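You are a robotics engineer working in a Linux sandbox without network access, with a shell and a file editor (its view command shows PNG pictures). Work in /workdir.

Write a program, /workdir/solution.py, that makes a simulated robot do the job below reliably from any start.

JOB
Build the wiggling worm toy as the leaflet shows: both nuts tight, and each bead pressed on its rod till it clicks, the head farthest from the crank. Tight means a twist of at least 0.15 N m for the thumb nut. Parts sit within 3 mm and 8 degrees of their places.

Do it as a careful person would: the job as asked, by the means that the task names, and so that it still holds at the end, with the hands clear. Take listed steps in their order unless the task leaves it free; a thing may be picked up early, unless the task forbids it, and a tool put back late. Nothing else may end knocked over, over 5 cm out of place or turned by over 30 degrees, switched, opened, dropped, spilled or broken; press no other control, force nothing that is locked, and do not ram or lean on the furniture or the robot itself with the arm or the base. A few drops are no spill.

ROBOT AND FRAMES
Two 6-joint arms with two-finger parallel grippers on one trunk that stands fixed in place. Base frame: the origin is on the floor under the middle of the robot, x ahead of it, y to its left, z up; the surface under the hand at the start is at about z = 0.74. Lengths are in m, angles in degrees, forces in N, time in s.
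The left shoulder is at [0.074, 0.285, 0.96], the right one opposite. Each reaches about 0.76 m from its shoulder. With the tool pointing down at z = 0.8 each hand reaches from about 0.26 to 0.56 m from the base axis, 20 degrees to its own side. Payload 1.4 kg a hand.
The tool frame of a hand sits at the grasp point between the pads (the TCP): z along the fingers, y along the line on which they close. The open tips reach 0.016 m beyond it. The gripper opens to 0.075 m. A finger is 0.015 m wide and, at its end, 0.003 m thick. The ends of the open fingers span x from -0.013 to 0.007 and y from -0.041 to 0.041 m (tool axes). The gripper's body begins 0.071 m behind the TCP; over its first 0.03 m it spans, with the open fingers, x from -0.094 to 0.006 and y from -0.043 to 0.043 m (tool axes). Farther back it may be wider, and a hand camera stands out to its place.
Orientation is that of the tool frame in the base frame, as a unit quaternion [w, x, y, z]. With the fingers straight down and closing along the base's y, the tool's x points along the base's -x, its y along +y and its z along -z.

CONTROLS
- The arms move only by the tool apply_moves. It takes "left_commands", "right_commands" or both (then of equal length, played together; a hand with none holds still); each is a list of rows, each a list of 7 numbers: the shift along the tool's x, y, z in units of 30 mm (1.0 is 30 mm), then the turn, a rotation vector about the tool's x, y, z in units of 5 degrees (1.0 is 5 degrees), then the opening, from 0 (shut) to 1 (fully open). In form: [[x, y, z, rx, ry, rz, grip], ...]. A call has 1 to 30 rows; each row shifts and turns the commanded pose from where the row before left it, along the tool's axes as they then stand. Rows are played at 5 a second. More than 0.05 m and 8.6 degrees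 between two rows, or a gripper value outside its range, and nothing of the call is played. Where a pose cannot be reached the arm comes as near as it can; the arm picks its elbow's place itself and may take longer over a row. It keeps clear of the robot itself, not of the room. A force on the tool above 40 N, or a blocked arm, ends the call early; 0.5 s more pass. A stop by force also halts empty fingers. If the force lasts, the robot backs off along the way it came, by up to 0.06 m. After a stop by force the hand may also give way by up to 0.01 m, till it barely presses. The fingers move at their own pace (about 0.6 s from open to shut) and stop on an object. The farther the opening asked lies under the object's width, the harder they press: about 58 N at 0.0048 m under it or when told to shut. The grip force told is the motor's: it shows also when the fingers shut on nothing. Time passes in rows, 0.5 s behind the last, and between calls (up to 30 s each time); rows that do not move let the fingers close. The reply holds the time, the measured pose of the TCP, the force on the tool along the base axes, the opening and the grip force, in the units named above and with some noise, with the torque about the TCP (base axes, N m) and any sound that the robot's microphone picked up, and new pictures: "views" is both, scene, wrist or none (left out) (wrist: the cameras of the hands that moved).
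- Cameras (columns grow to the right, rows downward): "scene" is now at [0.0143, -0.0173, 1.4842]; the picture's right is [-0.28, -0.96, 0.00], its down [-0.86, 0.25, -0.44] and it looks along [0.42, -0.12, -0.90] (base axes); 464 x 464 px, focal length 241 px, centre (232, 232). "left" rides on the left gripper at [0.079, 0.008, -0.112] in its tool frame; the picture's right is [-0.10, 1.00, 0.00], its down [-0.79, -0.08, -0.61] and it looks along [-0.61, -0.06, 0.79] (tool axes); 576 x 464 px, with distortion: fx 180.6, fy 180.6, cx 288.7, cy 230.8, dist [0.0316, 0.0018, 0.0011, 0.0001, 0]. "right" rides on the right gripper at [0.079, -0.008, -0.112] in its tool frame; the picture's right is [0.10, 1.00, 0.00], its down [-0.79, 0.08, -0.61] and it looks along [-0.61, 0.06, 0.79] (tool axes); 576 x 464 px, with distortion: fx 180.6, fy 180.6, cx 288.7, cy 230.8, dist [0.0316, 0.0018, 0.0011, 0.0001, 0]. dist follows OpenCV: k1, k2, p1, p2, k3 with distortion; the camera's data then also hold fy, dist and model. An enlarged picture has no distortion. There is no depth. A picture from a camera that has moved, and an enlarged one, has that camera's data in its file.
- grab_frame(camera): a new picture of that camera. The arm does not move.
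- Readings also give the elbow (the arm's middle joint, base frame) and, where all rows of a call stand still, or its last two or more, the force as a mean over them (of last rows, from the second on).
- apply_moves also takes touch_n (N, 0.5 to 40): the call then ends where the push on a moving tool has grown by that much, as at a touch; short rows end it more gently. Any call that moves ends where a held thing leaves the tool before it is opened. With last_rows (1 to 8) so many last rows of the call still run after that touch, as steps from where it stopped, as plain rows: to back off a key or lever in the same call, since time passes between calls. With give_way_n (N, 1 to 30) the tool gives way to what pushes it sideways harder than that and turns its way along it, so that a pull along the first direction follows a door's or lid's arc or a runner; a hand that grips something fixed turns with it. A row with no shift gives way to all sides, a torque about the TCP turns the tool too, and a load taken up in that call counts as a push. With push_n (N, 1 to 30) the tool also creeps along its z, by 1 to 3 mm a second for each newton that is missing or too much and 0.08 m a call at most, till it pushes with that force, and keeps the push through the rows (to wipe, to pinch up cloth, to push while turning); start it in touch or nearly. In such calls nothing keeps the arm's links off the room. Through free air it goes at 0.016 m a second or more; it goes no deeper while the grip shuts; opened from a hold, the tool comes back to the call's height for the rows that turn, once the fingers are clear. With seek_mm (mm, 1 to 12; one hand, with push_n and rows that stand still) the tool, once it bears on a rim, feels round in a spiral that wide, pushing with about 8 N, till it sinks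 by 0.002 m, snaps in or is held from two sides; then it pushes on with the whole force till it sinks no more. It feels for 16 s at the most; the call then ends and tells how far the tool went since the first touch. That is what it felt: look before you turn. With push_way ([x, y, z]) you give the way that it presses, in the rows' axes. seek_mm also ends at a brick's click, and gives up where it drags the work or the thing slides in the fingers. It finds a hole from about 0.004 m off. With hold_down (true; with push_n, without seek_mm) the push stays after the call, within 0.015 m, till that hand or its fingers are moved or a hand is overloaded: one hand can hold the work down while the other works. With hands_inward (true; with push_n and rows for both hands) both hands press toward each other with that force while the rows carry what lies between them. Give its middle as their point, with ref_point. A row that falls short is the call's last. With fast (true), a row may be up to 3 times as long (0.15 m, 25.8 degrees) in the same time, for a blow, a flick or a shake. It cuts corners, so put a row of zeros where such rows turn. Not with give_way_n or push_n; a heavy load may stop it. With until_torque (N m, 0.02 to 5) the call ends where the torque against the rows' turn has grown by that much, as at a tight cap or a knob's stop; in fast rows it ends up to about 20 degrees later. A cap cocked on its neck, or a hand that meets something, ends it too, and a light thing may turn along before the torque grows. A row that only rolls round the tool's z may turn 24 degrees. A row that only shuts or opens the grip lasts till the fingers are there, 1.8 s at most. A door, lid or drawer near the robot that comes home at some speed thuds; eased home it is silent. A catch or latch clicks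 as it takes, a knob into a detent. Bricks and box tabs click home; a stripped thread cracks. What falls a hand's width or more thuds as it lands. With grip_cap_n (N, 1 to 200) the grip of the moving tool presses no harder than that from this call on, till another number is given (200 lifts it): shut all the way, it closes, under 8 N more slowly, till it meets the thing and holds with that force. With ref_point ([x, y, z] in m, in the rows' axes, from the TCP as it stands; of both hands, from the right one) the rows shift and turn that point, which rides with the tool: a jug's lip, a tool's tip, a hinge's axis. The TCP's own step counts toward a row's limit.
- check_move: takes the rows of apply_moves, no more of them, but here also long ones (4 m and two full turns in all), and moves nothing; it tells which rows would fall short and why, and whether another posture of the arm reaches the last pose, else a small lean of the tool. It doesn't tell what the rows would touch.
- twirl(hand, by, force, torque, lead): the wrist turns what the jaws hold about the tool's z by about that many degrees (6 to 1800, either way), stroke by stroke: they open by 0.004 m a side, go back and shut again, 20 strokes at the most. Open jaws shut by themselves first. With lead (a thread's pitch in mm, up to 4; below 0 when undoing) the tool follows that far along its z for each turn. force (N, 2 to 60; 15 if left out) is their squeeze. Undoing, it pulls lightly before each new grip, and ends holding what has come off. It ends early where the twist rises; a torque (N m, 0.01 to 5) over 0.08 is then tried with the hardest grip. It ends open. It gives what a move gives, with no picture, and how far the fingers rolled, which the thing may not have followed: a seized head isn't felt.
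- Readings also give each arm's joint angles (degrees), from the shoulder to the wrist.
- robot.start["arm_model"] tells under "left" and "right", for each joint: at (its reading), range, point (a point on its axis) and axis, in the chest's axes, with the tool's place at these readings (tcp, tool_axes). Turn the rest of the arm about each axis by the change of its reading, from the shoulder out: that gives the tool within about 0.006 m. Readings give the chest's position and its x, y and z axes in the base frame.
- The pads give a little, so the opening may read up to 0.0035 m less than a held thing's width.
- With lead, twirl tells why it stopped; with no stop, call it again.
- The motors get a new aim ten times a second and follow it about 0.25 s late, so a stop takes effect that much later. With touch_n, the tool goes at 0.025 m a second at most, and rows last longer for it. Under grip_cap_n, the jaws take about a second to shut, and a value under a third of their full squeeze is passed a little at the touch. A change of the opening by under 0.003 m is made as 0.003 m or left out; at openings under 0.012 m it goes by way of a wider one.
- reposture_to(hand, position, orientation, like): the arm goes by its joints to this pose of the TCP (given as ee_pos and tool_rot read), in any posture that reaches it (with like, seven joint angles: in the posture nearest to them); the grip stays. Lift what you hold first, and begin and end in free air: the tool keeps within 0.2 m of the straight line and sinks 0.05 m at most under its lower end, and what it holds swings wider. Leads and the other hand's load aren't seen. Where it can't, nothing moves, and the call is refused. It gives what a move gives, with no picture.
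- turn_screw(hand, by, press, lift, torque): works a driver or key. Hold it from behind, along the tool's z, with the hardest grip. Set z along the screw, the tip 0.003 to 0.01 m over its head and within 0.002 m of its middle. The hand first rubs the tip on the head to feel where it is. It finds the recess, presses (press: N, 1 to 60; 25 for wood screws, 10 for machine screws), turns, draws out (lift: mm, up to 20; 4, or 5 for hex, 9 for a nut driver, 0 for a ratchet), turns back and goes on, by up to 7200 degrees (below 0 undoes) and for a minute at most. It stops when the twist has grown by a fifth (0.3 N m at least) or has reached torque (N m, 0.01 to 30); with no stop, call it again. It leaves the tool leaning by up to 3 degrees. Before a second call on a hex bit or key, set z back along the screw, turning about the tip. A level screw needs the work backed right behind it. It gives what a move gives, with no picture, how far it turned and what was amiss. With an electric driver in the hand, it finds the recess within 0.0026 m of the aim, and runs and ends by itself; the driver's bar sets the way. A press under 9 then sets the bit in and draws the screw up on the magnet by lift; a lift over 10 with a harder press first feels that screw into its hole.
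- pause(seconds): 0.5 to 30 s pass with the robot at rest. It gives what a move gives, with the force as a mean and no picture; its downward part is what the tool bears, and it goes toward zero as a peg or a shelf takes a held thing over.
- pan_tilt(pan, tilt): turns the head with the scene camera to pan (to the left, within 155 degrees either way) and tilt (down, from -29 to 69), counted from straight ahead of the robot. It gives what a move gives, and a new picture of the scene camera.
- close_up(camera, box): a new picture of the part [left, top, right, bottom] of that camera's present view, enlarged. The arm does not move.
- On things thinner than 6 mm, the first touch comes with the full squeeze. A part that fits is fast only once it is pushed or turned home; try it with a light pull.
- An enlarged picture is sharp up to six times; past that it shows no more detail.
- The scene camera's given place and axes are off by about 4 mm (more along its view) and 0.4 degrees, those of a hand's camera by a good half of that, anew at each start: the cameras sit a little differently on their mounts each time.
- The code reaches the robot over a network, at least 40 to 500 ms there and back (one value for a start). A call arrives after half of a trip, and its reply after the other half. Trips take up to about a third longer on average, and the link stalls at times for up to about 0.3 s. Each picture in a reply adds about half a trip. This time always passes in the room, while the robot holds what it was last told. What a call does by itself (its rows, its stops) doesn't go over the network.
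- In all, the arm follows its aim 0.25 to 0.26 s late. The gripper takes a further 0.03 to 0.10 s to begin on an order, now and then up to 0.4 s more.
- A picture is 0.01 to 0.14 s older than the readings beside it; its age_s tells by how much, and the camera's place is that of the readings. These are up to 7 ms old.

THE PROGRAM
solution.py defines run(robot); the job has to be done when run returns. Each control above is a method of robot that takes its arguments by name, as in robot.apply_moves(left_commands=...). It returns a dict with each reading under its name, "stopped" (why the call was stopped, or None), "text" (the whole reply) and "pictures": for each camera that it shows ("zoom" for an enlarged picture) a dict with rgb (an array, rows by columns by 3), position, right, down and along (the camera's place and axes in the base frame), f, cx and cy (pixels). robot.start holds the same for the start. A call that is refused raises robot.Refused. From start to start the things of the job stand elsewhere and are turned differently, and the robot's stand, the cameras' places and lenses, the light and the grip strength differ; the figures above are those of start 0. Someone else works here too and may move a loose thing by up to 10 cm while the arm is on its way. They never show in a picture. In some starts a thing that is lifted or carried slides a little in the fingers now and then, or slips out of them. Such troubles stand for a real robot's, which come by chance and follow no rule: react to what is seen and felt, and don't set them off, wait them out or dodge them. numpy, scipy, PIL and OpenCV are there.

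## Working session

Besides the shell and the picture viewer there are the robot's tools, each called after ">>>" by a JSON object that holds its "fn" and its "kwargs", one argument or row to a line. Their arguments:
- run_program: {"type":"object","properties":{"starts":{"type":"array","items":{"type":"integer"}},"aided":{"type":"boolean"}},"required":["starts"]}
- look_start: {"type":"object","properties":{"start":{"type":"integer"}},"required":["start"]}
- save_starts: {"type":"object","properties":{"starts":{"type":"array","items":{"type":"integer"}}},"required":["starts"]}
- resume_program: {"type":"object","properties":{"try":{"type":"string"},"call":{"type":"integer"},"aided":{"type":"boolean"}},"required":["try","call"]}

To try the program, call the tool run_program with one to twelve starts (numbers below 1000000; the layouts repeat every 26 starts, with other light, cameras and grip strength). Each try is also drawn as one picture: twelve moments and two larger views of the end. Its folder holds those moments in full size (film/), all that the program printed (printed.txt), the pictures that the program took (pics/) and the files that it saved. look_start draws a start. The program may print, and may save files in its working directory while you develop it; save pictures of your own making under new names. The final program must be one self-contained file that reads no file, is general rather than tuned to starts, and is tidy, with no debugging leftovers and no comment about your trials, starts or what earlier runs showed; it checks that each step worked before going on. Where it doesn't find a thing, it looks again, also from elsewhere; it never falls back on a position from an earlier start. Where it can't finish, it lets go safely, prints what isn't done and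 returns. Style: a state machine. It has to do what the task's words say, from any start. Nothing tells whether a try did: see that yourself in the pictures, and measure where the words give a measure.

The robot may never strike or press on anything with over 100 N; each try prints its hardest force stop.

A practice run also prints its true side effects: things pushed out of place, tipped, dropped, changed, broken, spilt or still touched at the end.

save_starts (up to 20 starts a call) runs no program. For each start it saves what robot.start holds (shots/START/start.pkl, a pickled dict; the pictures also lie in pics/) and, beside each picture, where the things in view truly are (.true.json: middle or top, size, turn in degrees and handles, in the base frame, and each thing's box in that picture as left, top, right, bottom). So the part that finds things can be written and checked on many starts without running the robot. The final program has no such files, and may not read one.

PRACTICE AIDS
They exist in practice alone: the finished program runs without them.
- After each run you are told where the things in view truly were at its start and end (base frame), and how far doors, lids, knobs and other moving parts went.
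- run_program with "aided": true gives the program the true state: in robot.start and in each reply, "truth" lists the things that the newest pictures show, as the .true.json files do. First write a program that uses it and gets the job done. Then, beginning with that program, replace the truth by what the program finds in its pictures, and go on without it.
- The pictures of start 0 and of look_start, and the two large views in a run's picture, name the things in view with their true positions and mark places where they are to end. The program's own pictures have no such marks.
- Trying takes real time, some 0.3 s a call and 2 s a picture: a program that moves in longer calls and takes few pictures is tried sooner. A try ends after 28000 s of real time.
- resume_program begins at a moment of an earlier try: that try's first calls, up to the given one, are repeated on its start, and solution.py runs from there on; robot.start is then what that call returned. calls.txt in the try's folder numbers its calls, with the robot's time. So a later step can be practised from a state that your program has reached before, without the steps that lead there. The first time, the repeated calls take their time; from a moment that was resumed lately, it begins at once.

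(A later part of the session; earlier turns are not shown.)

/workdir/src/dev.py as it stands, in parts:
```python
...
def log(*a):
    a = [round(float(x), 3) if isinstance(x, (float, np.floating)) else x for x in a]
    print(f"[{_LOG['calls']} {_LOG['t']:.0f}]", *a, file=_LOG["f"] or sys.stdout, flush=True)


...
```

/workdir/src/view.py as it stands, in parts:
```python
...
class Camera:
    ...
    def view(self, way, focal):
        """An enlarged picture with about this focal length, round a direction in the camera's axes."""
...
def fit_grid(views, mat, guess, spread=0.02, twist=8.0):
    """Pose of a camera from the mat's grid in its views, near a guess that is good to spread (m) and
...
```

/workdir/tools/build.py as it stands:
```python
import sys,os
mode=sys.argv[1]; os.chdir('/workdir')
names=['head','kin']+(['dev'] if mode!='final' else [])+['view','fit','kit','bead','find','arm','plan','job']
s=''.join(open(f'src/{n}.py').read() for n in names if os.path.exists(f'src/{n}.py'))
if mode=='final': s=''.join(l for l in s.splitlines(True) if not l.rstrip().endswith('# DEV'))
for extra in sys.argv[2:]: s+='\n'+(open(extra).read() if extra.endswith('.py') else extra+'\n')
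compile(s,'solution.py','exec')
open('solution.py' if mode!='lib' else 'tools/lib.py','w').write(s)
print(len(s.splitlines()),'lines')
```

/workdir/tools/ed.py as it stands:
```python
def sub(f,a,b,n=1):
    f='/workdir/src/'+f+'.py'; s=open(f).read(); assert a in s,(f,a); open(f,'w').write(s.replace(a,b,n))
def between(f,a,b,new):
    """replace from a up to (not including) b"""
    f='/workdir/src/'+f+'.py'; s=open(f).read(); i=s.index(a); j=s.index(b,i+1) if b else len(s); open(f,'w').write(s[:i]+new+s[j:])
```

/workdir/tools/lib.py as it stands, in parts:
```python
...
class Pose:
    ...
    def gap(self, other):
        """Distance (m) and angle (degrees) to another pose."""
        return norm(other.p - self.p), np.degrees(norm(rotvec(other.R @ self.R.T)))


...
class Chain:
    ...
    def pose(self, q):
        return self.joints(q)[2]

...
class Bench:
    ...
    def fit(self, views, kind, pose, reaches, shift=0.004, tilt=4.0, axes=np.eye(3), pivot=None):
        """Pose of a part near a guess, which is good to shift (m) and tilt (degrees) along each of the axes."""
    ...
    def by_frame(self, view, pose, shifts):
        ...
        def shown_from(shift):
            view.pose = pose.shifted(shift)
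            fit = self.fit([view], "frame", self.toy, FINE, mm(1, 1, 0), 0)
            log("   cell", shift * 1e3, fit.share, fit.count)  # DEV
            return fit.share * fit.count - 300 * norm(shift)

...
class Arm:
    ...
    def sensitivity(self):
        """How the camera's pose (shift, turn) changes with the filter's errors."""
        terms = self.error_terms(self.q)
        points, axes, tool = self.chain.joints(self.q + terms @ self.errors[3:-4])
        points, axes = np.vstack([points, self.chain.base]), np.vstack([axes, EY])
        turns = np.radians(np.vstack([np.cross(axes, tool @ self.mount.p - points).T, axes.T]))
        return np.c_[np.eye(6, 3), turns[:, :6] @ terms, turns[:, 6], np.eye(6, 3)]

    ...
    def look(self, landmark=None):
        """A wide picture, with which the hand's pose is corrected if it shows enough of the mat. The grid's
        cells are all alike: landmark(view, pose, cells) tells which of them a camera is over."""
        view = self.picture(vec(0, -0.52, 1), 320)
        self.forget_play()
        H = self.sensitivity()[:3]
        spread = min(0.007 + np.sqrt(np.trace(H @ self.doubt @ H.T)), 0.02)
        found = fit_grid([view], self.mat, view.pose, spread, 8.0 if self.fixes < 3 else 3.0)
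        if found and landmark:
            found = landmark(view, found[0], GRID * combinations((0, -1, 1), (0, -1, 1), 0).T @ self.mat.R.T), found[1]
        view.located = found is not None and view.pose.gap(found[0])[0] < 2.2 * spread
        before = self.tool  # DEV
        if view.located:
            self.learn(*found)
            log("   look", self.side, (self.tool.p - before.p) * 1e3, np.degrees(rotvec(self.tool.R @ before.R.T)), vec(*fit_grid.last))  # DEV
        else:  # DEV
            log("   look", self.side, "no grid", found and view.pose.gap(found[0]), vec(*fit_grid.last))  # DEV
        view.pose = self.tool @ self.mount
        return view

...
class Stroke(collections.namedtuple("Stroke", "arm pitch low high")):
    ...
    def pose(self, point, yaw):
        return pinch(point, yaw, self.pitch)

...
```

>>> {"fn": "run_program", "kwargs": {
  "starts": [209,157,237,238,239,240,241,242,235,244,245,246]
}}

```text
start 209: the program ran to its end; ended at 81 s after 45 calls; force stops 0; side effects: none; picture: runs/044_start209/film.png
truly, at the start (base frame, m): guide bar middle [0.364, -0.057, 0.758], turned 88.0 degrees; grass card middle [0.61, -0.113, 0.773], turned -90.0 degrees; push rod middle [0.42, 0.154, 0.791], turned -90.0 degrees; push rod middle [0.47, 0.154, 0.791], turned -90.0 degrees; push rod middle [0.52, 0.154, 0.791], turned -90.0 degrees; push rod middle [0.57, 0.154, 0.791], turned -90.0 degrees; push rod middle [0.42, 0.106, 0.791], turned -90.0 degrees; push rod middle [0.47, 0.106, 0.791], turned -90.0 degrees; push rod middle [0.52, 0.106, 0.791], turned -90.0 degrees; push rod middle [0.57, 0.106, 0.791], turned -90.0 degrees; thumb nut middle [0.428, -0.23, 0.755], turned -89.0 degrees; thumb nut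 middle [0.307, -0.227, 0.752], turned -8.0 degrees; head bead middle [0.607, -0.423, 0.762], turned 87.0 degrees; body bead middle [0.421, -0.121, 0.762], turned -6.0 degrees; body bead middle [0.668, -0.415, 0.762], turned -148.0 degrees; body bead middle [0.406, -0.303, 0.762], turned -75.0 degrees
truly, at the end (base frame, m): guide bar middle [0.364, -0.057, 0.758], turned 88.0 degrees; grass card middle [0.61, -0.113, 0.773], turned -90.0 degrees; push rod middle [0.42, 0.154, 0.791], turned -90.0 degrees; push rod middle [0.47, 0.154, 0.791], turned -90.0 degrees; push rod middle [0.57, 0.154, 0.791], turned -90.0 degrees; push rod middle [0.42, 0.106, 0.791], turned -90.0 degrees; push rod middle [0.47, 0.106, 0.791], turned -90.0 degrees; push rod middle [0.52, 0.106, 0.791], turned -90.0 degrees; push rod middle [0.57, 0.106, 0.791], turned -90.0 degrees; thumb nut middle [0.428, -0.23, 0.755], turned -89.0 degrees; thumb nut middle [0.307, -0.227, 0.752], turned -8.0 degrees; head bead middle [0.607, -0.423, 0.762], turned 87.0 degrees; body bead middle [0.421, -0.121, 0.762], turned -6.0 degrees; body bead middle [0.668, -0.415, 0.762], turned -148.0 degrees; body bead middle [0.406, -0.303, 0.762], turned -75.0 degrees; body bead middle [0.496, -0.431, 0.762], turned 60.0 degrees
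calibrate: the left arm can't get where it has to
calibrate: the left arm can't get where it has to
survey: the left arm can't get where it has to
Not done: grass card, guide bar, thumb nut 1, thumb nut 2, push rod 8, push rod 7, push rod 6, push rod 5, push rod 4, push rod 3, push rod 2, push rod 1, grey bead on rod 2, grey bead on rod 4, grey bead on rod 6, grey bead on rod 8, blue bead on rod 3, blue bead on rod 5, blue bead on rod 7, head on rod 1

start 157: the program ran to its end; ended at 130 s after 66 calls; force stops 0; side effects: none; picture: runs/044_start157/film.png
truly, at the start (base frame, m): guide bar middle [0.364, -0.057, 0.758], turned 88.0 degrees; grass card middle [0.61, -0.113, 0.773], turned -90.0 degrees; push rod middle [0.42, 0.154, 0.791], turned -90.0 degrees; push rod middle [0.47, 0.154, 0.791], turned -90.0 degrees; push rod middle [0.52, 0.154, 0.791], turned -90.0 degrees; push rod middle [0.57, 0.154, 0.791], turned -90.0 degrees; push rod middle [0.42, 0.106, 0.791], turned -90.0 degrees; push rod middle [0.47, 0.106, 0.791], turned -90.0 degrees; push rod middle [0.52, 0.106, 0.791], turned -90.0 degrees; push rod middle [0.57, 0.106, 0.791], turned -90.0 degrees; thumb nut middle [0.428, -0.23, 0.755], turned -89.0 degrees; thumb nut middle [0.307, -0.227, 0.752], turned -8.0 degrees; head bead middle [0.607, -0.423, 0.762], turned 87.0 degrees; body bead middle [0.421, -0.121, 0.762], turned -6.0 degrees; body bead middle [0.668, -0.415, 0.762], turned -148.0 degrees; body bead middle [0.406, -0.303, 0.762], turned -75.0 degrees
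truly, at the end (base frame, m): guide bar middle [0.364, -0.057, 0.758], turned 88.0 degrees; grass card middle [0.61, -0.113, 0.773], turned -90.0 degrees; push rod middle [0.42, 0.154, 0.791], turned -90.0 degrees; push rod middle [0.47, 0.154, 0.791], turned -90.0 degrees; push rod middle [0.57, 0.154, 0.791], turned -90.0 degrees; push rod middle [0.42, 0.106, 0.791], turned -90.0 degrees; push rod middle [0.47, 0.106, 0.791], turned -90.0 degrees; push rod middle [0.52, 0.106, 0.791], turned -90.0 degrees; push rod middle [0.57, 0.106, 0.791], turned -90.0 degrees; thumb nut middle [0.428, -0.23, 0.755], turned -89.0 degrees; thumb nut middle [0.307, -0.227, 0.752], turned -8.0 degrees; head bead middle [0.607, -0.423, 0.762], turned 87.0 degrees; body bead middle [0.421, -0.121, 0.762], turned -6.0 degrees; body bead middle [0.668, -0.415, 0.762], turned -148.0 degrees; body bead middle [0.406, -0.303, 0.762], turned -75.0 degrees; body bead middle [0.496, -0.431, 0.762], turned 60.0 degrees
calibrate: the left arm can't get where it has to
calibrate: the left arm can't get where it has to
calibrate: the left arm can't get where it has to
Not done: grass card, guide bar, thumb nut 1, thumb nut 2, push rod 8, push rod 7, push rod 6, push rod 5, push rod 4, push rod 3, push rod 2, push rod 1, grey bead on rod 2, grey bead on rod 4, grey bead on rod 6, grey bead on rod 8, blue bead on rod 3, blue bead on rod 5, blue bead on rod 7, head on rod 1

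start 237: the program ran to its end; ended at 104 s after 60 calls; force stops 0; side effects: none; picture: runs/044_start237/film.png
truly, at the start (base frame, m): guide bar middle [0.365, -0.113, 0.758], turned -90.0 degrees; grass card middle [0.61, -0.113, 0.773], turned -90.0 degrees; push rod middle [0.42, 0.154, 0.791], turned -90.0 degrees; push rod middle [0.47, 0.154, 0.791], turned -90.0 degrees; push rod middle [0.52, 0.154, 0.791], turned -90.0 degrees; push rod middle [0.57, 0.154, 0.791], turned -90.0 degrees; push rod middle [0.42, 0.106, 0.791], turned -90.0 degrees; push rod middle [0.47, 0.106, 0.791], turned -90.0 degrees; push rod middle [0.52, 0.106, 0.791], turned -90.0 degrees; push rod middle [0.57, 0.106, 0.791], turned -90.0 degrees; thumb nut middle [0.307, -0.144, 0.752], turned 114.0 degrees; thumb nut middle [0.412, -0.302, 0.755], turned -62.0 degrees; head bead middle [0.567, -0.435, 0.762], turned 17.0 degrees; body bead middle [0.35, -0.339, 0.762], turned -157.0 degrees; body bead middle [0.622, -0.413, 0.762], turned -77.0 degrees; body bead middle [0.326, -0.407, 0.762], turned -161.0 degrees
truly, at the end (base frame, m): guide bar middle [0.365, -0.113, 0.758], turned -90.0 degrees; grass card middle [0.61, -0.113, 0.773], turned -90.0 degrees; push rod middle [0.42, 0.154, 0.791], turned -90.0 degrees; push rod middle [0.47, 0.154, 0.791], turned -90.0 degrees; push rod middle [0.52, 0.154, 0.791], turned -90.0 degrees; push rod middle [0.57, 0.154, 0.791], turned -90.0 degrees; push rod middle [0.42, 0.106, 0.791], turned -90.0 degrees; push rod middle [0.47, 0.106, 0.791], turned -90.0 degrees; push rod middle [0.52, 0.106, 0.791], turned -90.0 degrees; push rod middle [0.57, 0.106, 0.791], turned -90.0 degrees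; thumb nut middle [0.307, -0.144, 0.752], turned 114.0 degrees; thumb nut middle [0.412, -0.302, 0.755], turned -62.0 degrees; head bead middle [0.567, -0.435, 0.762], turned 17.0 degrees; body bead middle [0.35, -0.339, 0.762], turned -157.0 degrees; body bead middle [0.622, -0.413, 0.762], turned -77.0 degrees; body bead middle [0.326, -0.407, 0.762], turned -161.0 degrees
calibrate: the left arm can't get where it has to
calibrate: the left arm can't get where it has to
calibrate: the left arm can't get where it has to
Not done: grass card, guide bar, thumb nut 1, thumb nut 2, push rod 8, push rod 7, push rod 6, push rod 5, push rod 4, push rod 3, push rod 2, push rod 1, grey bead on rod 2, grey bead on rod 4, grey bead on rod 6, grey bead on rod 8, blue bead on rod 3, blue bead on rod 5, blue bead on rod 7, head on rod 1

start 238: the program ran to its end; ended at 122 s after 69 calls; force stops 0; side effects: none; picture: runs/044_start238/film.png
truly, at the start (base frame, m): guide bar middle [0.306, 0.125, 0.755], turned -90.0 degrees; grass card middle [0.61, 0.037, 0.773], turned -90.0 degrees; push rod middle [0.42, 0.304, 0.791], turned -90.0 degrees; push rod middle [0.47, 0.304, 0.791], turned -90.0 degrees; push rod middle [0.52, 0.304, 0.791], turned -90.0 degrees; push rod middle [0.57, 0.304, 0.791], turned -90.0 degrees; push rod middle [0.42, 0.256, 0.791], turned -90.0 degrees; push rod middle [0.47, 0.256, 0.791], turned -90.0 degrees; push rod middle [0.52, 0.256, 0.791], turned -90.0 degrees; push rod middle [0.57, 0.256, 0.791], turned -90.0 degrees; thumb nut middle [0.427, -0.027, 0.755], turned -107.0 degrees; thumb nut middle [0.357, -0.099, 0.755], turned 82.0 degrees; head bead middle [0.553, -0.309, 0.753], turned -49.0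 degrees; body bead middle [0.423, 0.044, 0.762], turned -41.0 degrees; body bead middle [0.58, -0.263, 0.762], turned -90.0 degrees; body bead middle [0.403, -0.222, 0.762], turned 77.0 degrees
truly, at the end (base frame, m): guide bar middle [0.306, 0.125, 0.755], turned -90.0 degrees; grass card middle [0.61, 0.037, 0.773], turned -90.0 degrees; push rod middle [0.42, 0.304, 0.791], turned -90.0 degrees; push rod middle [0.47, 0.304, 0.791], turned -90.0 degrees; push rod middle [0.52, 0.304, 0.791], turned -90.0 degrees; push rod middle [0.57, 0.304, 0.791], turned -90.0 degrees; push rod middle [0.42, 0.256, 0.791], turned -90.0 degrees; push rod middle [0.47, 0.256, 0.791], turned -90.0 degrees; push rod middle [0.52, 0.256, 0.791], turned -90.0 degrees; push rod middle [0.57, 0.256, 0.791], turned -90.0 degrees; thumb nut middle [0.427, -0.027, 0.755], turned -107.0 degrees; thumb nut middle [0.357, -0.099, 0.755], turned 82.0 degrees; head bead middle [0.553, -0.309, 0.753], turned -49.0 degrees; body bead middle [0.423, 0.044, 0.762], turned -41.0 degrees; body bead middle [0.58, -0.263, 0.762], turned -90.0 degrees; body bead middle [0.403, -0.222, 0.762], turned 77.0 degrees
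calibrate: the left hand doesn't see the mat or its fingers
calibrate: the left hand doesn't see the mat or its fingers
calibrate: the left hand doesn't see the mat or its fingers
Not done: grass card, guide bar, thumb nut 1, thumb nut 2, push rod 8, push rod 7, push rod 6, push rod 5, push rod 4, push rod 3, push rod 2, push rod 1, grey bead on rod 2, grey bead on rod 4, grey bead on rod 6, grey bead on rod 8, blue bead on rod 3, blue bead on rod 5, blue bead on rod 7, head on rod 1

start 239: the program ran to its end; ended at 111 s after 69 calls; force stops 0; side effects: none; picture: runs/044_start239/film.png
truly, at the start (base frame, m): guide bar middle [0.293, -0.073, 0.758], turned -91.0 degrees; grass card middle [0.56, -0.063, 0.773], turned -90.0 degrees; push rod middle [0.37, 0.204, 0.791], turned -90.0 degrees; push rod middle [0.42, 0.204, 0.791], turned -90.0 degrees; push rod middle [0.47, 0.204, 0.791], turned -90.0 degrees; push rod middle [0.52, 0.204, 0.791], turned -90.0 degrees; push rod middle [0.37, 0.156, 0.791], turned -90.0 degrees; push rod middle [0.42, 0.156, 0.791], turned -90.0 degrees; push rod middle [0.47, 0.156, 0.791], turned -90.0 degrees; push rod middle [0.52, 0.156, 0.791], turned -90.0 degrees; thumb nut middle [0.344, -0.023, 0.755], turned 165.0 degrees; thumb nut middle [0.345, -0.264, 0.755], turned 78.0 degrees; head bead middle [0.338, -0.372, 0.762], turned 135.0 degrees; body bead middle [0.369, -0.161, 0.762], turned 84.0 degrees; body bead middle [0.53, -0.363, 0.762], turned -90.0 degrees; body bead middle [0.606, -0.351, 0.762], turned 35.0 degrees
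truly, at the end (base frame, m): guide bar middle [0.293, -0.073, 0.758], turned -91.0 degrees; grass card middle [0.56, -0.063, 0.773], turned -90.0 degrees; push rod middle [0.37, 0.204, 0.791], turned -90.0 degrees; push rod middle [0.42, 0.204, 0.791], turned -90.0 degrees; push rod middle [0.47, 0.204, 0.791], turned -90.0 degrees; push rod middle [0.52, 0.204, 0.791], turned -90.0 degrees; push rod middle [0.37, 0.156, 0.791], turned -90.0 degrees; push rod middle [0.42, 0.156, 0.791], turned -90.0 degrees; push rod middle [0.47, 0.156, 0.791], turned -90.0 degrees; push rod middle [0.52, 0.156, 0.791], turned -90.0 degrees; thumb nut middle [0.344, -0.023, 0.755], turned 165.0 degrees; thumb nut middle [0.345, -0.264, 0.755], turned 78.0 degrees; head bead middle [0.338, -0.372, 0.762], turned 135.0 degrees; body bead middle [0.369, -0.161, 0.762], turned 84.0 degrees; body bead middle [0.53, -0.363, 0.762], turned -90.0 degrees; body bead middle [0.606, -0.351, 0.762], turned 35.0 degrees
calibrate: the left hand doesn't see the mat or its fingers
calibrate: the left hand doesn't see the mat or its fingers
calibrate: the left hand doesn't see the mat or its fingers
Not done: grass card, guide bar, thumb nut 1, thumb nut 2, push rod 8, push rod 7, push rod 6, push rod 5, push rod 4, push rod 3, push rod 2, push rod 1, grey bead on rod 2, grey bead on rod 4, grey bead on rod 6, grey bead on rod 8, blue bead on rod 3, blue bead on rod 5, blue bead on rod 7, head on rod 1

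start 240: the program ran to its end; ended at 109 s after 66 calls; force stops 0; side effects: none; picture: runs/044_start240/film.png
truly, at the start (base frame, m): guide bar middle [0.353, -0.019, 0.758], turned 89.0 degrees; grass card middle [0.61, -0.113, 0.773], turned -90.0 degrees; push rod middle [0.42, 0.154, 0.791], turned -90.0 degrees; push rod middle [0.47, 0.154, 0.791], turned -90.0 degrees; push rod middle [0.52, 0.154, 0.791], turned -90.0 degrees; push rod middle [0.57, 0.154, 0.791], turned -90.0 degrees; push rod middle [0.42, 0.106, 0.791], turned -90.0 degrees; push rod middle [0.47, 0.106, 0.791], turned -90.0 degrees; push rod middle [0.52, 0.106, 0.791], turned -90.0 degrees; push rod middle [0.57, 0.106, 0.791], turned -90.0 degrees; thumb nut middle [0.32, -0.22, 0.755], turned 172.0 degrees; thumb nut middle [0.433, -0.054, 0.755], turned 30.0 degrees; head bead middle [0.632, -0.485, 0.753], turned -167.0 degrees; body bead middle [0.334, -0.313, 0.762], turned -31.0 degrees; body bead middle [0.43, -0.134, 0.762], turned -114.0 degrees; body bead middle [0.354, -0.44, 0.762], turned 141.0 degrees
truly, at the end (base frame, m): guide bar middle [0.353, -0.019, 0.758], turned 89.0 degrees; grass card middle [0.61, -0.113, 0.773], turned -90.0 degrees; push rod middle [0.42, 0.154, 0.791], turned -90.0 degrees; push rod middle [0.47, 0.154, 0.791], turned -90.0 degrees; push rod middle [0.52, 0.154, 0.791], turned -90.0 degrees; push rod middle [0.57, 0.154, 0.791], turned -90.0 degrees; push rod middle [0.42, 0.106, 0.791], turned -90.0 degrees; push rod middle [0.47, 0.106, 0.791], turned -90.0 degrees; push rod middle [0.52, 0.106, 0.791], turned -90.0 degrees; push rod middle [0.57, 0.106, 0.791], turned -90.0 degrees; thumb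 nut middle [0.32, -0.22, 0.755], turned 172.0 degrees; thumb nut middle [0.433, -0.054, 0.755], turned 30.0 degrees; head bead middle [0.632, -0.485, 0.753], turned -167.0 degrees; body bead middle [0.334, -0.313, 0.762], turned -31.0 degrees; body bead middle [0.58, -0.413, 0.762], turned -90.0 degrees; body bead middle [0.43, -0.134, 0.762], turned -114.0 degrees
calibrate: the left arm can't get where it has to
calibrate: the left arm can't get where it has to
calibrate: the left arm can't get where it has to
Not done: grass card, guide bar, thumb nut 1, thumb nut 2, push rod 8, push rod 7, push rod 6, push rod 5, push rod 4, push rod 3, push rod 2, push rod 1, grey bead on rod 2, grey bead on rod 4, grey bead on rod 6, grey bead on rod 8, blue bead on rod 3, blue bead on rod 5, blue bead on rod 7, head on rod 1

start 241: the program ran to its end; ended at 107 s after 69 calls; force stops 0; side effects: none; picture: runs/044_start241/film.png
truly, at the start (base frame, m): guide bar middle [0.315, -0.013, 0.758], turned -90.0 degrees; grass card middle [0.56, -0.013, 0.773], turned -90.0 degrees; push rod middle [0.37, 0.254, 0.791], turned -90.0 degrees; push rod middle [0.42, 0.254, 0.791], turned -90.0 degrees; push rod middle [0.47, 0.254, 0.791], turned -90.0 degrees; push rod middle [0.52, 0.254, 0.791], turned -90.0 degrees; push rod middle [0.37, 0.206, 0.791], turned -90.0 degrees; push rod middle [0.42, 0.206, 0.791], turned -90.0 degrees; push rod middle [0.47, 0.206, 0.791], turned -90.0 degrees; push rod middle [0.52, 0.206, 0.791], turned -90.0 degrees; thumb nut middle [0.26, -0.038, 0.753], turned 81.0 degrees; thumb nut middle [0.259, 0.01, 0.753], turned 126.0 degrees; head bead middle [0.612, -0.358, 0.754], turned -116.0 degrees; body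 bead middle [0.36, -0.267, 0.762], turned 64.0 degrees; body bead middle [0.547, -0.316, 0.762], turned -110.0 degrees; body bead middle [0.287, -0.228, 0.762], turned 58.0 degrees
truly, at the end (base frame, m): guide bar middle [0.315, -0.013, 0.758], turned -90.0 degrees; grass card middle [0.56, -0.013, 0.773], turned -90.0 degrees; push rod middle [0.37, 0.254, 0.791], turned -90.0 degrees; push rod middle [0.42, 0.254, 0.791], turned -90.0 degrees; push rod middle [0.47, 0.254, 0.791], turned -90.0 degrees; push rod middle [0.52, 0.254, 0.791], turned -90.0 degrees; push rod middle [0.37, 0.206, 0.791], turned -90.0 degrees; push rod middle [0.42, 0.206, 0.791], turned -90.0 degrees; push rod middle [0.47, 0.206, 0.791], turned -90.0 degrees; push rod middle [0.52, 0.206, 0.791], turned -90.0 degrees; thumb nut middle [0.26, -0.038, 0.753], turned 81.0 degrees; thumb nut middle [0.259, 0.01, 0.753], turned 126.0 degrees; head bead middle [0.612, -0.358, 0.754], turned -116.0 degrees; body bead middle [0.36, -0.267, 0.762], turned 64.0 degrees; body bead middle [0.547, -0.316, 0.762], turned -110.0 degrees; body bead middle [0.287, -0.228, 0.762], turned 58.0 degrees
calibrate: the left hand doesn't see the mat or its fingers
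calibrate: the left hand doesn't see the mat or its fingers
calibrate: the left hand doesn't see the mat or its fingers
Not done: grass card, guide bar, thumb nut 1, thumb nut 2, push rod 8, push rod 7, push rod 6, push rod 5, push rod 4, push rod 3, push rod 2, push rod 1, grey bead on rod 2, grey bead on rod 4, grey bead on rod 6, grey bead on rod 8, blue bead on rod 3, blue bead on rod 5, blue bead on rod 7, head on rod 1

start 242: the program ran to its end; ended at 118 s after 77 calls; force stops 0; side effects: none; picture: runs/044_start242/film.png
truly, at the start (base frame, m): guide bar middle [0.265, 0.094, 0.758], turned -93.0 degrees; grass card middle [0.51, 0.037, 0.773], turned -90.0 degrees; push rod middle [0.32, 0.304, 0.791], turned -90.0 degrees; push rod middle [0.37, 0.304, 0.791], turned -90.0 degrees; push rod middle [0.42, 0.304, 0.791], turned -90.0 degrees; push rod middle [0.32, 0.256, 0.791], turned -90.0 degrees; push rod middle [0.37, 0.256, 0.791], turned -90.0 degrees; push rod middle [0.42, 0.256, 0.791], turned -90.0 degrees; push rod middle [0.47, 0.256, 0.791], turned -90.0 degrees; thumb nut middle [0.209, 0.084, 0.753], turned 101.0 degrees; thumb nut middle [0.276, -0.137, 0.755], turned 62.0 degrees; head bead middle [0.222, -0.357, 0.753], turned 164.0 degrees; body bead middle [0.59, -0.22, 0.762], turned -93.0 degrees; body bead middle [0.48, -0.263, 0.762], turned -90.0 degrees; body bead middle [0.196, -0.195, 0.753], turned 111.0 degrees; body bead middle [0.532, -0.289, 0.762], turned 107.0 degrees
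truly, at the end (base frame, m): guide bar middle [0.265, 0.094, 0.758], turned -93.0 degrees; grass card middle [0.51, 0.037, 0.773], turned -90.0 degrees; push rod middle [0.32, 0.304, 0.791], turned -90.0 degrees; push rod middle [0.37, 0.304, 0.791], turned -90.0 degrees; push rod middle [0.42, 0.304, 0.791], turned -90.0 degrees; push rod middle [0.47, 0.304, 0.791], turned -90.0 degrees; push rod middle [0.32, 0.256, 0.791], turned -90.0 degrees; push rod middle [0.37, 0.256, 0.791], turned -90.0 degrees; push rod middle [0.42, 0.256, 0.791], turned -90.0 degrees; push rod middle [0.47, 0.256, 0.791], turned -90.0 degrees; thumb nut middle [0.209, 0.084, 0.753], turned 101.0 degrees; thumb nut middle [0.276, -0.137, 0.755], turned 62.0 degrees; head bead middle [0.222, -0.357, 0.753], turned 164.0 degrees; body bead middle [0.59, -0.22, 0.762], turned -93.0 degrees; body bead middle [0.48, -0.263, 0.762], turned -90.0 degrees; body bead middle [0.196, -0.195, 0.753], turned 111.0 degrees
calibrate: the left hand doesn't see the mat or its fingers
calibrate: the left hand doesn't see the mat or its fingers
calibrate: the left hand doesn't see the mat or its fingers
Not done: grass card, guide bar, thumb nut 1, thumb nut 2, push rod 8, push rod 7, push rod 6, push rod 5, push rod 4, push rod 3, push rod 2, push rod 1, grey bead on rod 2, grey bead on rod 4, grey bead on rod 6, grey bead on rod 8, blue bead on rod 3, blue bead on rod 5, blue bead on rod 7, head on rod 1

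start 235: the program ran to its end; ended at 135 s after 66 calls; force stops 0; side effects: none; picture: runs/044_start235/film.png
truly, at the start (base frame, m): guide bar middle [0.364, -0.057, 0.758], turned 88.0 degrees; grass card middle [0.61, -0.113, 0.773], turned -90.0 degrees; push rod middle [0.42, 0.154, 0.791], turned -90.0 degrees; push rod middle [0.47, 0.154, 0.791], turned -90.0 degrees; push rod middle [0.52, 0.154, 0.791], turned -90.0 degrees; push rod middle [0.57, 0.154, 0.791], turned -90.0 degrees; push rod middle [0.42, 0.106, 0.791], turned -90.0 degrees; push rod middle [0.47, 0.106, 0.791], turned -90.0 degrees; push rod middle [0.52, 0.106, 0.791], turned -90.0 degrees; push rod middle [0.57, 0.106, 0.791], turned -90.0 degrees; thumb nut middle [0.428, -0.23, 0.755], turned -89.0 degrees; thumb nut middle [0.307, -0.227, 0.752], turned -8.0 degrees; head bead middle [0.607, -0.423, 0.762], turned 87.0 degrees; body bead middle [0.421, -0.121, 0.762], turned -6.0 degrees; body bead middle [0.668, -0.415, 0.762], turned -148.0 degrees; body bead middle [0.406, -0.303, 0.762], turned -75.0 degrees
truly, at the end (base frame, m): guide bar middle [0.364, -0.057, 0.758], turned 88.0 degrees; grass card middle [0.61, -0.113, 0.773], turned -90.0 degrees; push rod middle [0.42, 0.154, 0.791], turned -90.0 degrees; push rod middle [0.47, 0.154, 0.791], turned -90.0 degrees; push rod middle [0.57, 0.154, 0.791], turned -90.0 degrees; push rod middle [0.42, 0.106, 0.791], turned -90.0 degrees; push rod middle [0.47, 0.106, 0.791], turned -90.0 degrees; push rod middle [0.52, 0.106, 0.791], turned -90.0 degrees; push rod middle [0.57, 0.106, 0.791], turned -90.0 degrees; thumb nut middle [0.428, -0.23, 0.755], turned -89.0 degrees; thumb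 nut middle [0.307, -0.227, 0.752], turned -8.0 degrees; head bead middle [0.607, -0.423, 0.762], turned 87.0 degrees; body bead middle [0.421, -0.121, 0.762], turned -6.0 degrees; body bead middle [0.668, -0.415, 0.762], turned -148.0 degrees; body bead middle [0.406, -0.303, 0.762], turned -75.0 degrees; body bead middle [0.496, -0.431, 0.762], turned 60.0 degrees
calibrate: the left arm can't get where it has to
calibrate: the left arm can't get where it has to
calibrate: the left arm can't get where it has to
Not done: grass card, guide bar, thumb nut 1, thumb nut 2, push rod 8, push rod 7, push rod 6, push rod 5, push rod 4, push rod 3, push rod 2, push rod 1, grey bead on rod 2, grey bead on rod 4, grey bead on rod 6, grey bead on rod 8, blue bead on rod 3, blue bead on rod 5, blue bead on rod 7, head on rod 1

start 244: the program ran to its end; ended at 85 s after 42 calls; force stops 0; side effects: none; picture: runs/044_start244/film.png
truly, at the start (base frame, m): guide bar middle [0.34, -0.07, 0.758], turned 79.0 degrees; grass card middle [0.61, -0.113, 0.773], turned -90.0 degrees; push rod middle [0.42, 0.154, 0.791], turned -90.0 degrees; push rod middle [0.47, 0.154, 0.791], turned -90.0 degrees; push rod middle [0.52, 0.154, 0.791], turned -90.0 degrees; push rod middle [0.57, 0.154, 0.791], turned -90.0 degrees; push rod middle [0.42, 0.106, 0.791], turned -90.0 degrees; push rod middle [0.47, 0.106, 0.791], turned -90.0 degrees; push rod middle [0.52, 0.106, 0.791], turned -90.0 degrees; push rod middle [0.57, 0.106, 0.791], turned -90.0 degrees; thumb nut middle [0.423, -0.068, 0.755], turned 90.0 degrees; thumb nut middle [0.423, -0.023, 0.755], turned 86.0 degrees; head bead middle [0.515, -0.413, 0.762], turned -90.0 degrees; body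 bead middle [0.33, -0.387, 0.762], turned 161.0 degrees; body bead middle [0.598, -0.412, 0.762], turned -143.0 degrees; body bead middle [0.319, -0.3, 0.762], turned -65.0 degrees
truly, at the end (base frame, m): guide bar middle [0.34, -0.07, 0.758], turned 79.0 degrees; grass card middle [0.61, -0.113, 0.773], turned -90.0 degrees; push rod middle [0.42, 0.154, 0.791], turned -90.0 degrees; push rod middle [0.47, 0.154, 0.791], turned -90.0 degrees; push rod middle [0.57, 0.154, 0.791], turned -90.0 degrees; push rod middle [0.42, 0.106, 0.791], turned -90.0 degrees; push rod middle [0.47, 0.106, 0.791], turned -90.0 degrees; push rod middle [0.52, 0.106, 0.791], turned -90.0 degrees; push rod middle [0.57, 0.106, 0.791], turned -90.0 degrees; thumb nut middle [0.423, -0.068, 0.755], turned 90.0 degrees; thumb nut middle [0.423, -0.023, 0.755], turned 86.0 degrees; head bead middle [0.515, -0.413, 0.762], turned -90.0 degrees; body bead middle [0.33, -0.387, 0.762], turned 161.0 degrees; body bead middle [0.598, -0.412, 0.762], turned -143.0 degrees; body bead middle [0.319, -0.3, 0.762], turned -65.0 degrees; body bead middle [0.408, -0.464, 0.753], turned 168.0 degrees
calibrate: the left arm can't get where it has to
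survey: the left arm can't get where it has to
calibrate: the left arm can't get where it has to
Not done: grass card, guide bar, thumb nut 1, thumb nut 2, push rod 8, push rod 7, push rod 6, push rod 5, push rod 4, push rod 3, push rod 2, push rod 1, grey bead on rod 2, grey bead on rod 4, grey bead on rod 6, grey bead on rod 8, blue bead on rod 3, blue bead on rod 5, blue bead on rod 7, head on rod 1
give_up: the left arm can't get where it has to

start 245: the program ran to its end; ended at 145 s after 77 calls; force stops 0; side effects: none; picture: runs/044_start245/film.png
truly, at the start (base frame, m): guide bar middle [0.231, 0.019, 0.758], turned -98.0 degrees; grass card middle [0.51, -0.063, 0.773], turned -90.0 degrees; push rod middle [0.32, 0.204, 0.791], turned -90.0 degrees; push rod middle [0.37, 0.204, 0.791], turned -90.0 degrees; push rod middle [0.42, 0.204, 0.791], turned -90.0 degrees; push rod middle [0.47, 0.204, 0.791], turned -90.0 degrees; push rod middle [0.32, 0.156, 0.791], turned -90.0 degrees; push rod middle [0.37, 0.156, 0.791], turned -90.0 degrees; push rod middle [0.42, 0.156, 0.791], turned -90.0 degrees; push rod middle [0.47, 0.156, 0.791], turned -90.0 degrees; thumb nut middle [0.387, -0.252, 0.755], turned -86.0 degrees; thumb nut middle [0.208, -0.219, 0.752], turned 79.0 degrees; head bead middle [0.415, -0.363, 0.762], turned -90.0 degrees; body bead middle [0.234, -0.357, 0.762], turned 15.0 degrees; body bead middle [0.48, -0.363, 0.762], turned -90.0 degrees; body bead middle [0.336, -0.313, 0.762], turned -148.0 degrees
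truly, at the end (base frame, m): guide bar middle [0.231, 0.019, 0.758], turned -98.0 degrees; grass card middle [0.51, -0.063, 0.773], turned -90.0 degrees; push rod middle [0.32, 0.204, 0.791], turned -90.0 degrees; push rod middle [0.37, 0.204, 0.791], turned -90.0 degrees; push rod middle [0.42, 0.204, 0.791], turned -90.0 degrees; push rod middle [0.47, 0.204, 0.791], turned -90.0 degrees; push rod middle [0.32, 0.156, 0.791], turned -90.0 degrees; push rod middle [0.37, 0.156, 0.791], turned -90.0 degrees; push rod middle [0.42, 0.156, 0.791], turned -90.0 degrees; push rod middle [0.47, 0.156, 0.791], turned -90.0 degrees; thumb nut middle [0.387, -0.252, 0.755], turned -86.0 degrees; thumb nut middle [0.208, -0.219, 0.752], turned 79.0 degrees; head bead middle [0.415, -0.363, 0.762], turned -90.0 degrees; body bead middle [0.234, -0.357, 0.762], turned 15.0 degrees; body bead middle [0.48, -0.363, 0.762], turned -90.0 degrees; body bead middle [0.336, -0.313, 0.762], turned -148.0 degrees
calibrate: the left hand doesn't see the mat or its fingers
calibrate: the left hand doesn't see the mat or its fingers
calibrate: the left hand doesn't see the mat or its fingers
Not done: grass card, guide bar, thumb nut 1, thumb nut 2, push rod 8, push rod 7, push rod 6, push rod 5, push rod 4, push rod 3, push rod 2, push rod 1, grey bead on rod 2, grey bead on rod 4, grey bead on rod 6, grey bead on rod 8, blue bead on rod 3, blue bead on rod 5, blue bead on rod 7, head on rod 1

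start 246: the program ran to its end; ended at 112 s after 69 calls; force stops 0; side effects: none; picture: runs/044_start246/film.png
truly, at the start (base frame, m): guide bar middle [0.365, -0.063, 0.758], turned -90.0 degrees; grass card middle [0.61, -0.063, 0.773], turned -90.0 degrees; push rod middle [0.42, 0.204, 0.791], turned -90.0 degrees; push rod middle [0.47, 0.204, 0.791], turned -90.0 degrees; push rod middle [0.52, 0.204, 0.791], turned -90.0 degrees; push rod middle [0.57, 0.204, 0.791], turned -90.0 degrees; push rod middle [0.42, 0.156, 0.791], turned -90.0 degrees; push rod middle [0.47, 0.156, 0.791], turned -90.0 degrees; push rod middle [0.52, 0.156, 0.791], turned -90.0 degrees; push rod middle [0.57, 0.156, 0.791], turned -90.0 degrees; thumb nut middle [0.432, -0.183, 0.755], turned 19.0 degrees; thumb nut middle [0.421, 0.033, 0.755], turned -139.0 degrees; body bead middle [0.472, -0.353, 0.762], turned -37.0 degrees; body bead middle [0.679, -0.364, 0.762], turned 81.0 degrees; body bead middle [0.331, -0.303, 0.762], turned -13.0 degrees; body bead middle [0.321, -0.392, 0.762], turned -66.0 degrees
truly, at the end (base frame, m): guide bar middle [0.365, -0.063, 0.758], turned -90.0 degrees; grass card middle [0.61, -0.063, 0.773], turned -90.0 degrees; push rod middle [0.42, 0.204, 0.791], turned -90.0 degrees; push rod middle [0.47, 0.204, 0.791], turned -90.0 degrees; push rod middle [0.52, 0.204, 0.791], turned -90.0 degrees; push rod middle [0.57, 0.204, 0.791], turned -90.0 degrees; push rod middle [0.42, 0.156, 0.791], turned -90.0 degrees; push rod middle [0.47, 0.156, 0.791], turned -90.0 degrees; push rod middle [0.52, 0.156, 0.791], turned -90.0 degrees; push rod middle [0.57, 0.156, 0.791], turned -90.0 degrees; thumb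 nut middle [0.432, -0.183, 0.755], turned 19.0 degrees; thumb nut middle [0.421, 0.033, 0.755], turned -139.0 degrees; head bead middle [0.569, -0.389, 0.762], turned 145.0 degrees; body bead middle [0.472, -0.353, 0.762], turned -37.0 degrees; body bead middle [0.679, -0.364, 0.762], turned 81.0 degrees; body bead middle [0.331, -0.303, 0.762], turned -13.0 degrees
calibrate: the left hand doesn't see the mat or its fingers
calibrate: the left hand doesn't see the mat or its fingers
calibrate: the left hand doesn't see the mat or its fingers
Not done: grass card, guide bar, thumb nut 1, thumb nut 2, push rod 8, push rod 7, push rod 6, push rod 5, push rod 4, push rod 3, push rod 2, push rod 1, grey bead on rod 2, grey bead on rod 4, grey bead on rod 6, grey bead on rod 8, blue bead on rod 3, blue bead on rod 5, blue bead on rod 7, head on rod 1
```

```bash
cd /workdir && tools/lg 044_start246 XXX 150 | sed -n 5,17p; cd tools; cat > e1.py <<'EOF'
from ed import *
sub('arm','''        H = self.sensitivity()[:3]
        spread =''','''        H, guess = self.sensitivity()[:3], view.pose
        spread =''')
sub('arm','''fit_grid([view], self.mat, view.pose, spread''','''fit_grid([view], self.mat, guess, spread''')
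sub('arm','''and view.pose.gap(found[0])[0]''','''and guess.gap(found[0])[0]''')
sub('find','''            log("   cell", shift * 1e3, fit.share, fit.count)  # DEV
''','')
EOF
python3 e1.py; cd ..; python3 tools/build.py lib; python3 tools/build.py dev 'ONLY=lambda k,p:(k,p) in (("bar",0),("rod",0))' 'DROPS={209:[("rod",0)],239:[("rod",0)]}' 'Job.inspect=lambda s:State.DONE'
```

```text
[10 7] CALIBRATE 
[15 20] fingers left [1.08 0.21 1.24] 0.691
[16 20] cell [0. 0. 0.] 0.9 224
[16 20] cell [-50. -0.1 0.] 0.272 81
[16 20] cell [50. 0.1 0.] 0.367 87
[16 20] cell [0.1 -50. 0.] 0.414 121
[16 20] cell [-49.9 -50.1 0.] 0.291 112
[16 20] cell [50.1 -49.9 0.] 0.376 85
[16 20] cell [-0.1 50. 0.] 0.386 90
[16 20] cell [-50.1 49.9 0.] 0.303 66
[16 20] cell [49.9 50.1 0.] 0.318 70
[16 20] look left no grid (0.07071067811865472, 0.0) [1509. 1. 0.16 522. 987.]
[18 24] cell [0. 0. 0.] 0.715 271
2753 lines
2759 lines
```

>>> {"fn": "run_program", "kwargs": {
  "starts": [209,239]
}}

```text
start 209: the program ran to its end; ended at 216 s after 174 calls; force stops 0; side effects: none; picture: runs/045_start209/film.png
truly, at the start (base frame, m): guide bar middle [0.364, -0.057, 0.758], turned 88.0 degrees; grass card middle [0.61, -0.113, 0.773], turned -90.0 degrees; push rod middle [0.42, 0.154, 0.791], turned -90.0 degrees; push rod middle [0.47, 0.154, 0.791], turned -90.0 degrees; push rod middle [0.52, 0.154, 0.791], turned -90.0 degrees; push rod middle [0.57, 0.154, 0.791], turned -90.0 degrees; push rod middle [0.42, 0.106, 0.791], turned -90.0 degrees; push rod middle [0.47, 0.106, 0.791], turned -90.0 degrees; push rod middle [0.52, 0.106, 0.791], turned -90.0 degrees; push rod middle [0.57, 0.106, 0.791], turned -90.0 degrees; thumb nut middle [0.428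, -0.23, 0.755], turned -89.0 degrees; thumb nut middle [0.307, -0.227, 0.752], turned -8.0 degrees; head bead middle [0.607, -0.423, 0.762], turned 87.0 degrees; body bead middle [0.421, -0.121, 0.762], turned -6.0 degrees; body bead middle [0.668, -0.415, 0.762], turned -148.0 degrees; body bead middle [0.406, -0.303, 0.762], turned -75.0 degrees
truly, at the end (base frame, m): guide bar middle [0.51, -0.114, 0.832], turned 90.0 degrees; grass card middle [0.61, -0.113, 0.773], turned -90.0 degrees; push rod middle [0.42, 0.154, 0.791], turned -90.0 degrees; push rod middle [0.47, 0.154, 0.791], turned -90.0 degrees; push rod middle [0.52, 0.154, 0.791], turned -90.0 degrees; push rod middle [0.57, 0.154, 0.791], turned -90.0 degrees; push rod middle [0.509, -0.009, 0.857], turned -105.0 degrees; push rod middle [0.47, 0.106, 0.791], turned -90.0 degrees; push rod middle [0.52, 0.106, 0.791], turned -90.0 degrees; thumb nut middle [0.428, -0.23, 0.755], turned -89.0 degrees; thumb nut middle [0.307, -0.227, 0.752], turned -8.0 degrees; head bead middle [0.607, -0.423, 0.762], turned 87.0 degrees; body bead middle [0.421, -0.121, 0.762], turned -6.0 degrees; body bead middle [0.668, -0.415, 0.762], turned -148.0 degrees; body bead middle [0.406, -0.303, 0.762], turned -75.0 degrees; body bead middle [0.335, -0.273, 0.762], turned -9.0 degrees

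start 239: the program ran to its end; ended at 206 s after 179 calls; force stops 0; side effects: none; picture: runs/045_start239/film.png
truly, at the start (base frame, m): guide bar middle [0.293, -0.073, 0.758], turned -91.0 degrees; grass card middle [0.56, -0.063, 0.773], turned -90.0 degrees; push rod middle [0.37, 0.204, 0.791], turned -90.0 degrees; push rod middle [0.42, 0.204, 0.791], turned -90.0 degrees; push rod middle [0.47, 0.204, 0.791], turned -90.0 degrees; push rod middle [0.52, 0.204, 0.791], turned -90.0 degrees; push rod middle [0.37, 0.156, 0.791], turned -90.0 degrees; push rod middle [0.42, 0.156, 0.791], turned -90.0 degrees; push rod middle [0.47, 0.156, 0.791], turned -90.0 degrees; push rod middle [0.52, 0.156, 0.791], turned -90.0 degrees; thumb nut middle [0.344, -0.023, 0.755], turned 165.0 degrees; thumb nut middle [0.345, -0.264, 0.755], turned 78.0 degrees; head bead middle [0.338, -0.372, 0.762], turned 135.0 degrees; body bead middle [0.369, -0.161, 0.762], turned 84.0 degrees; body bead middle [0.53, -0.363, 0.762], turned -90.0 degrees; body bead middle [0.606, -0.351, 0.762], turned 35.0 degrees
truly, at the end (base frame, m): guide bar middle [0.461, -0.062, 0.832], turned -90.0 degrees; grass card middle [0.56, -0.063, 0.773], turned -90.0 degrees; push rod middle [0.37, 0.204, 0.791], turned -90.0 degrees; push rod middle [0.42, 0.204, 0.791], turned -90.0 degrees; push rod middle [0.369, -0.018, 0.753], turned -121.0 degrees; push rod middle [0.37, 0.156, 0.791], turned -90.0 degrees; push rod middle [0.42, 0.156, 0.791], turned -90.0 degrees; push rod middle [0.47, 0.156, 0.791], turned -90.0 degrees; push rod middle [0.463, 0.043, 0.857], turned -105.0 degrees; thumb nut middle [0.344, -0.023, 0.755], turned 165.0 degrees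; thumb nut middle [0.345, -0.264, 0.755], turned 78.0 degrees; head bead middle [0.338, -0.372, 0.762], turned 135.0 degrees; body bead middle [0.369, -0.161, 0.762], turned 84.0 degrees; body bead middle [0.53, -0.363, 0.762], turned -90.0 degrees; body bead middle [0.606, -0.351, 0.762], turned 35.0 degrees; body bead middle [0.273, -0.382, 0.762], turned -168.0 degrees
release: the part isn't seen at its place
```

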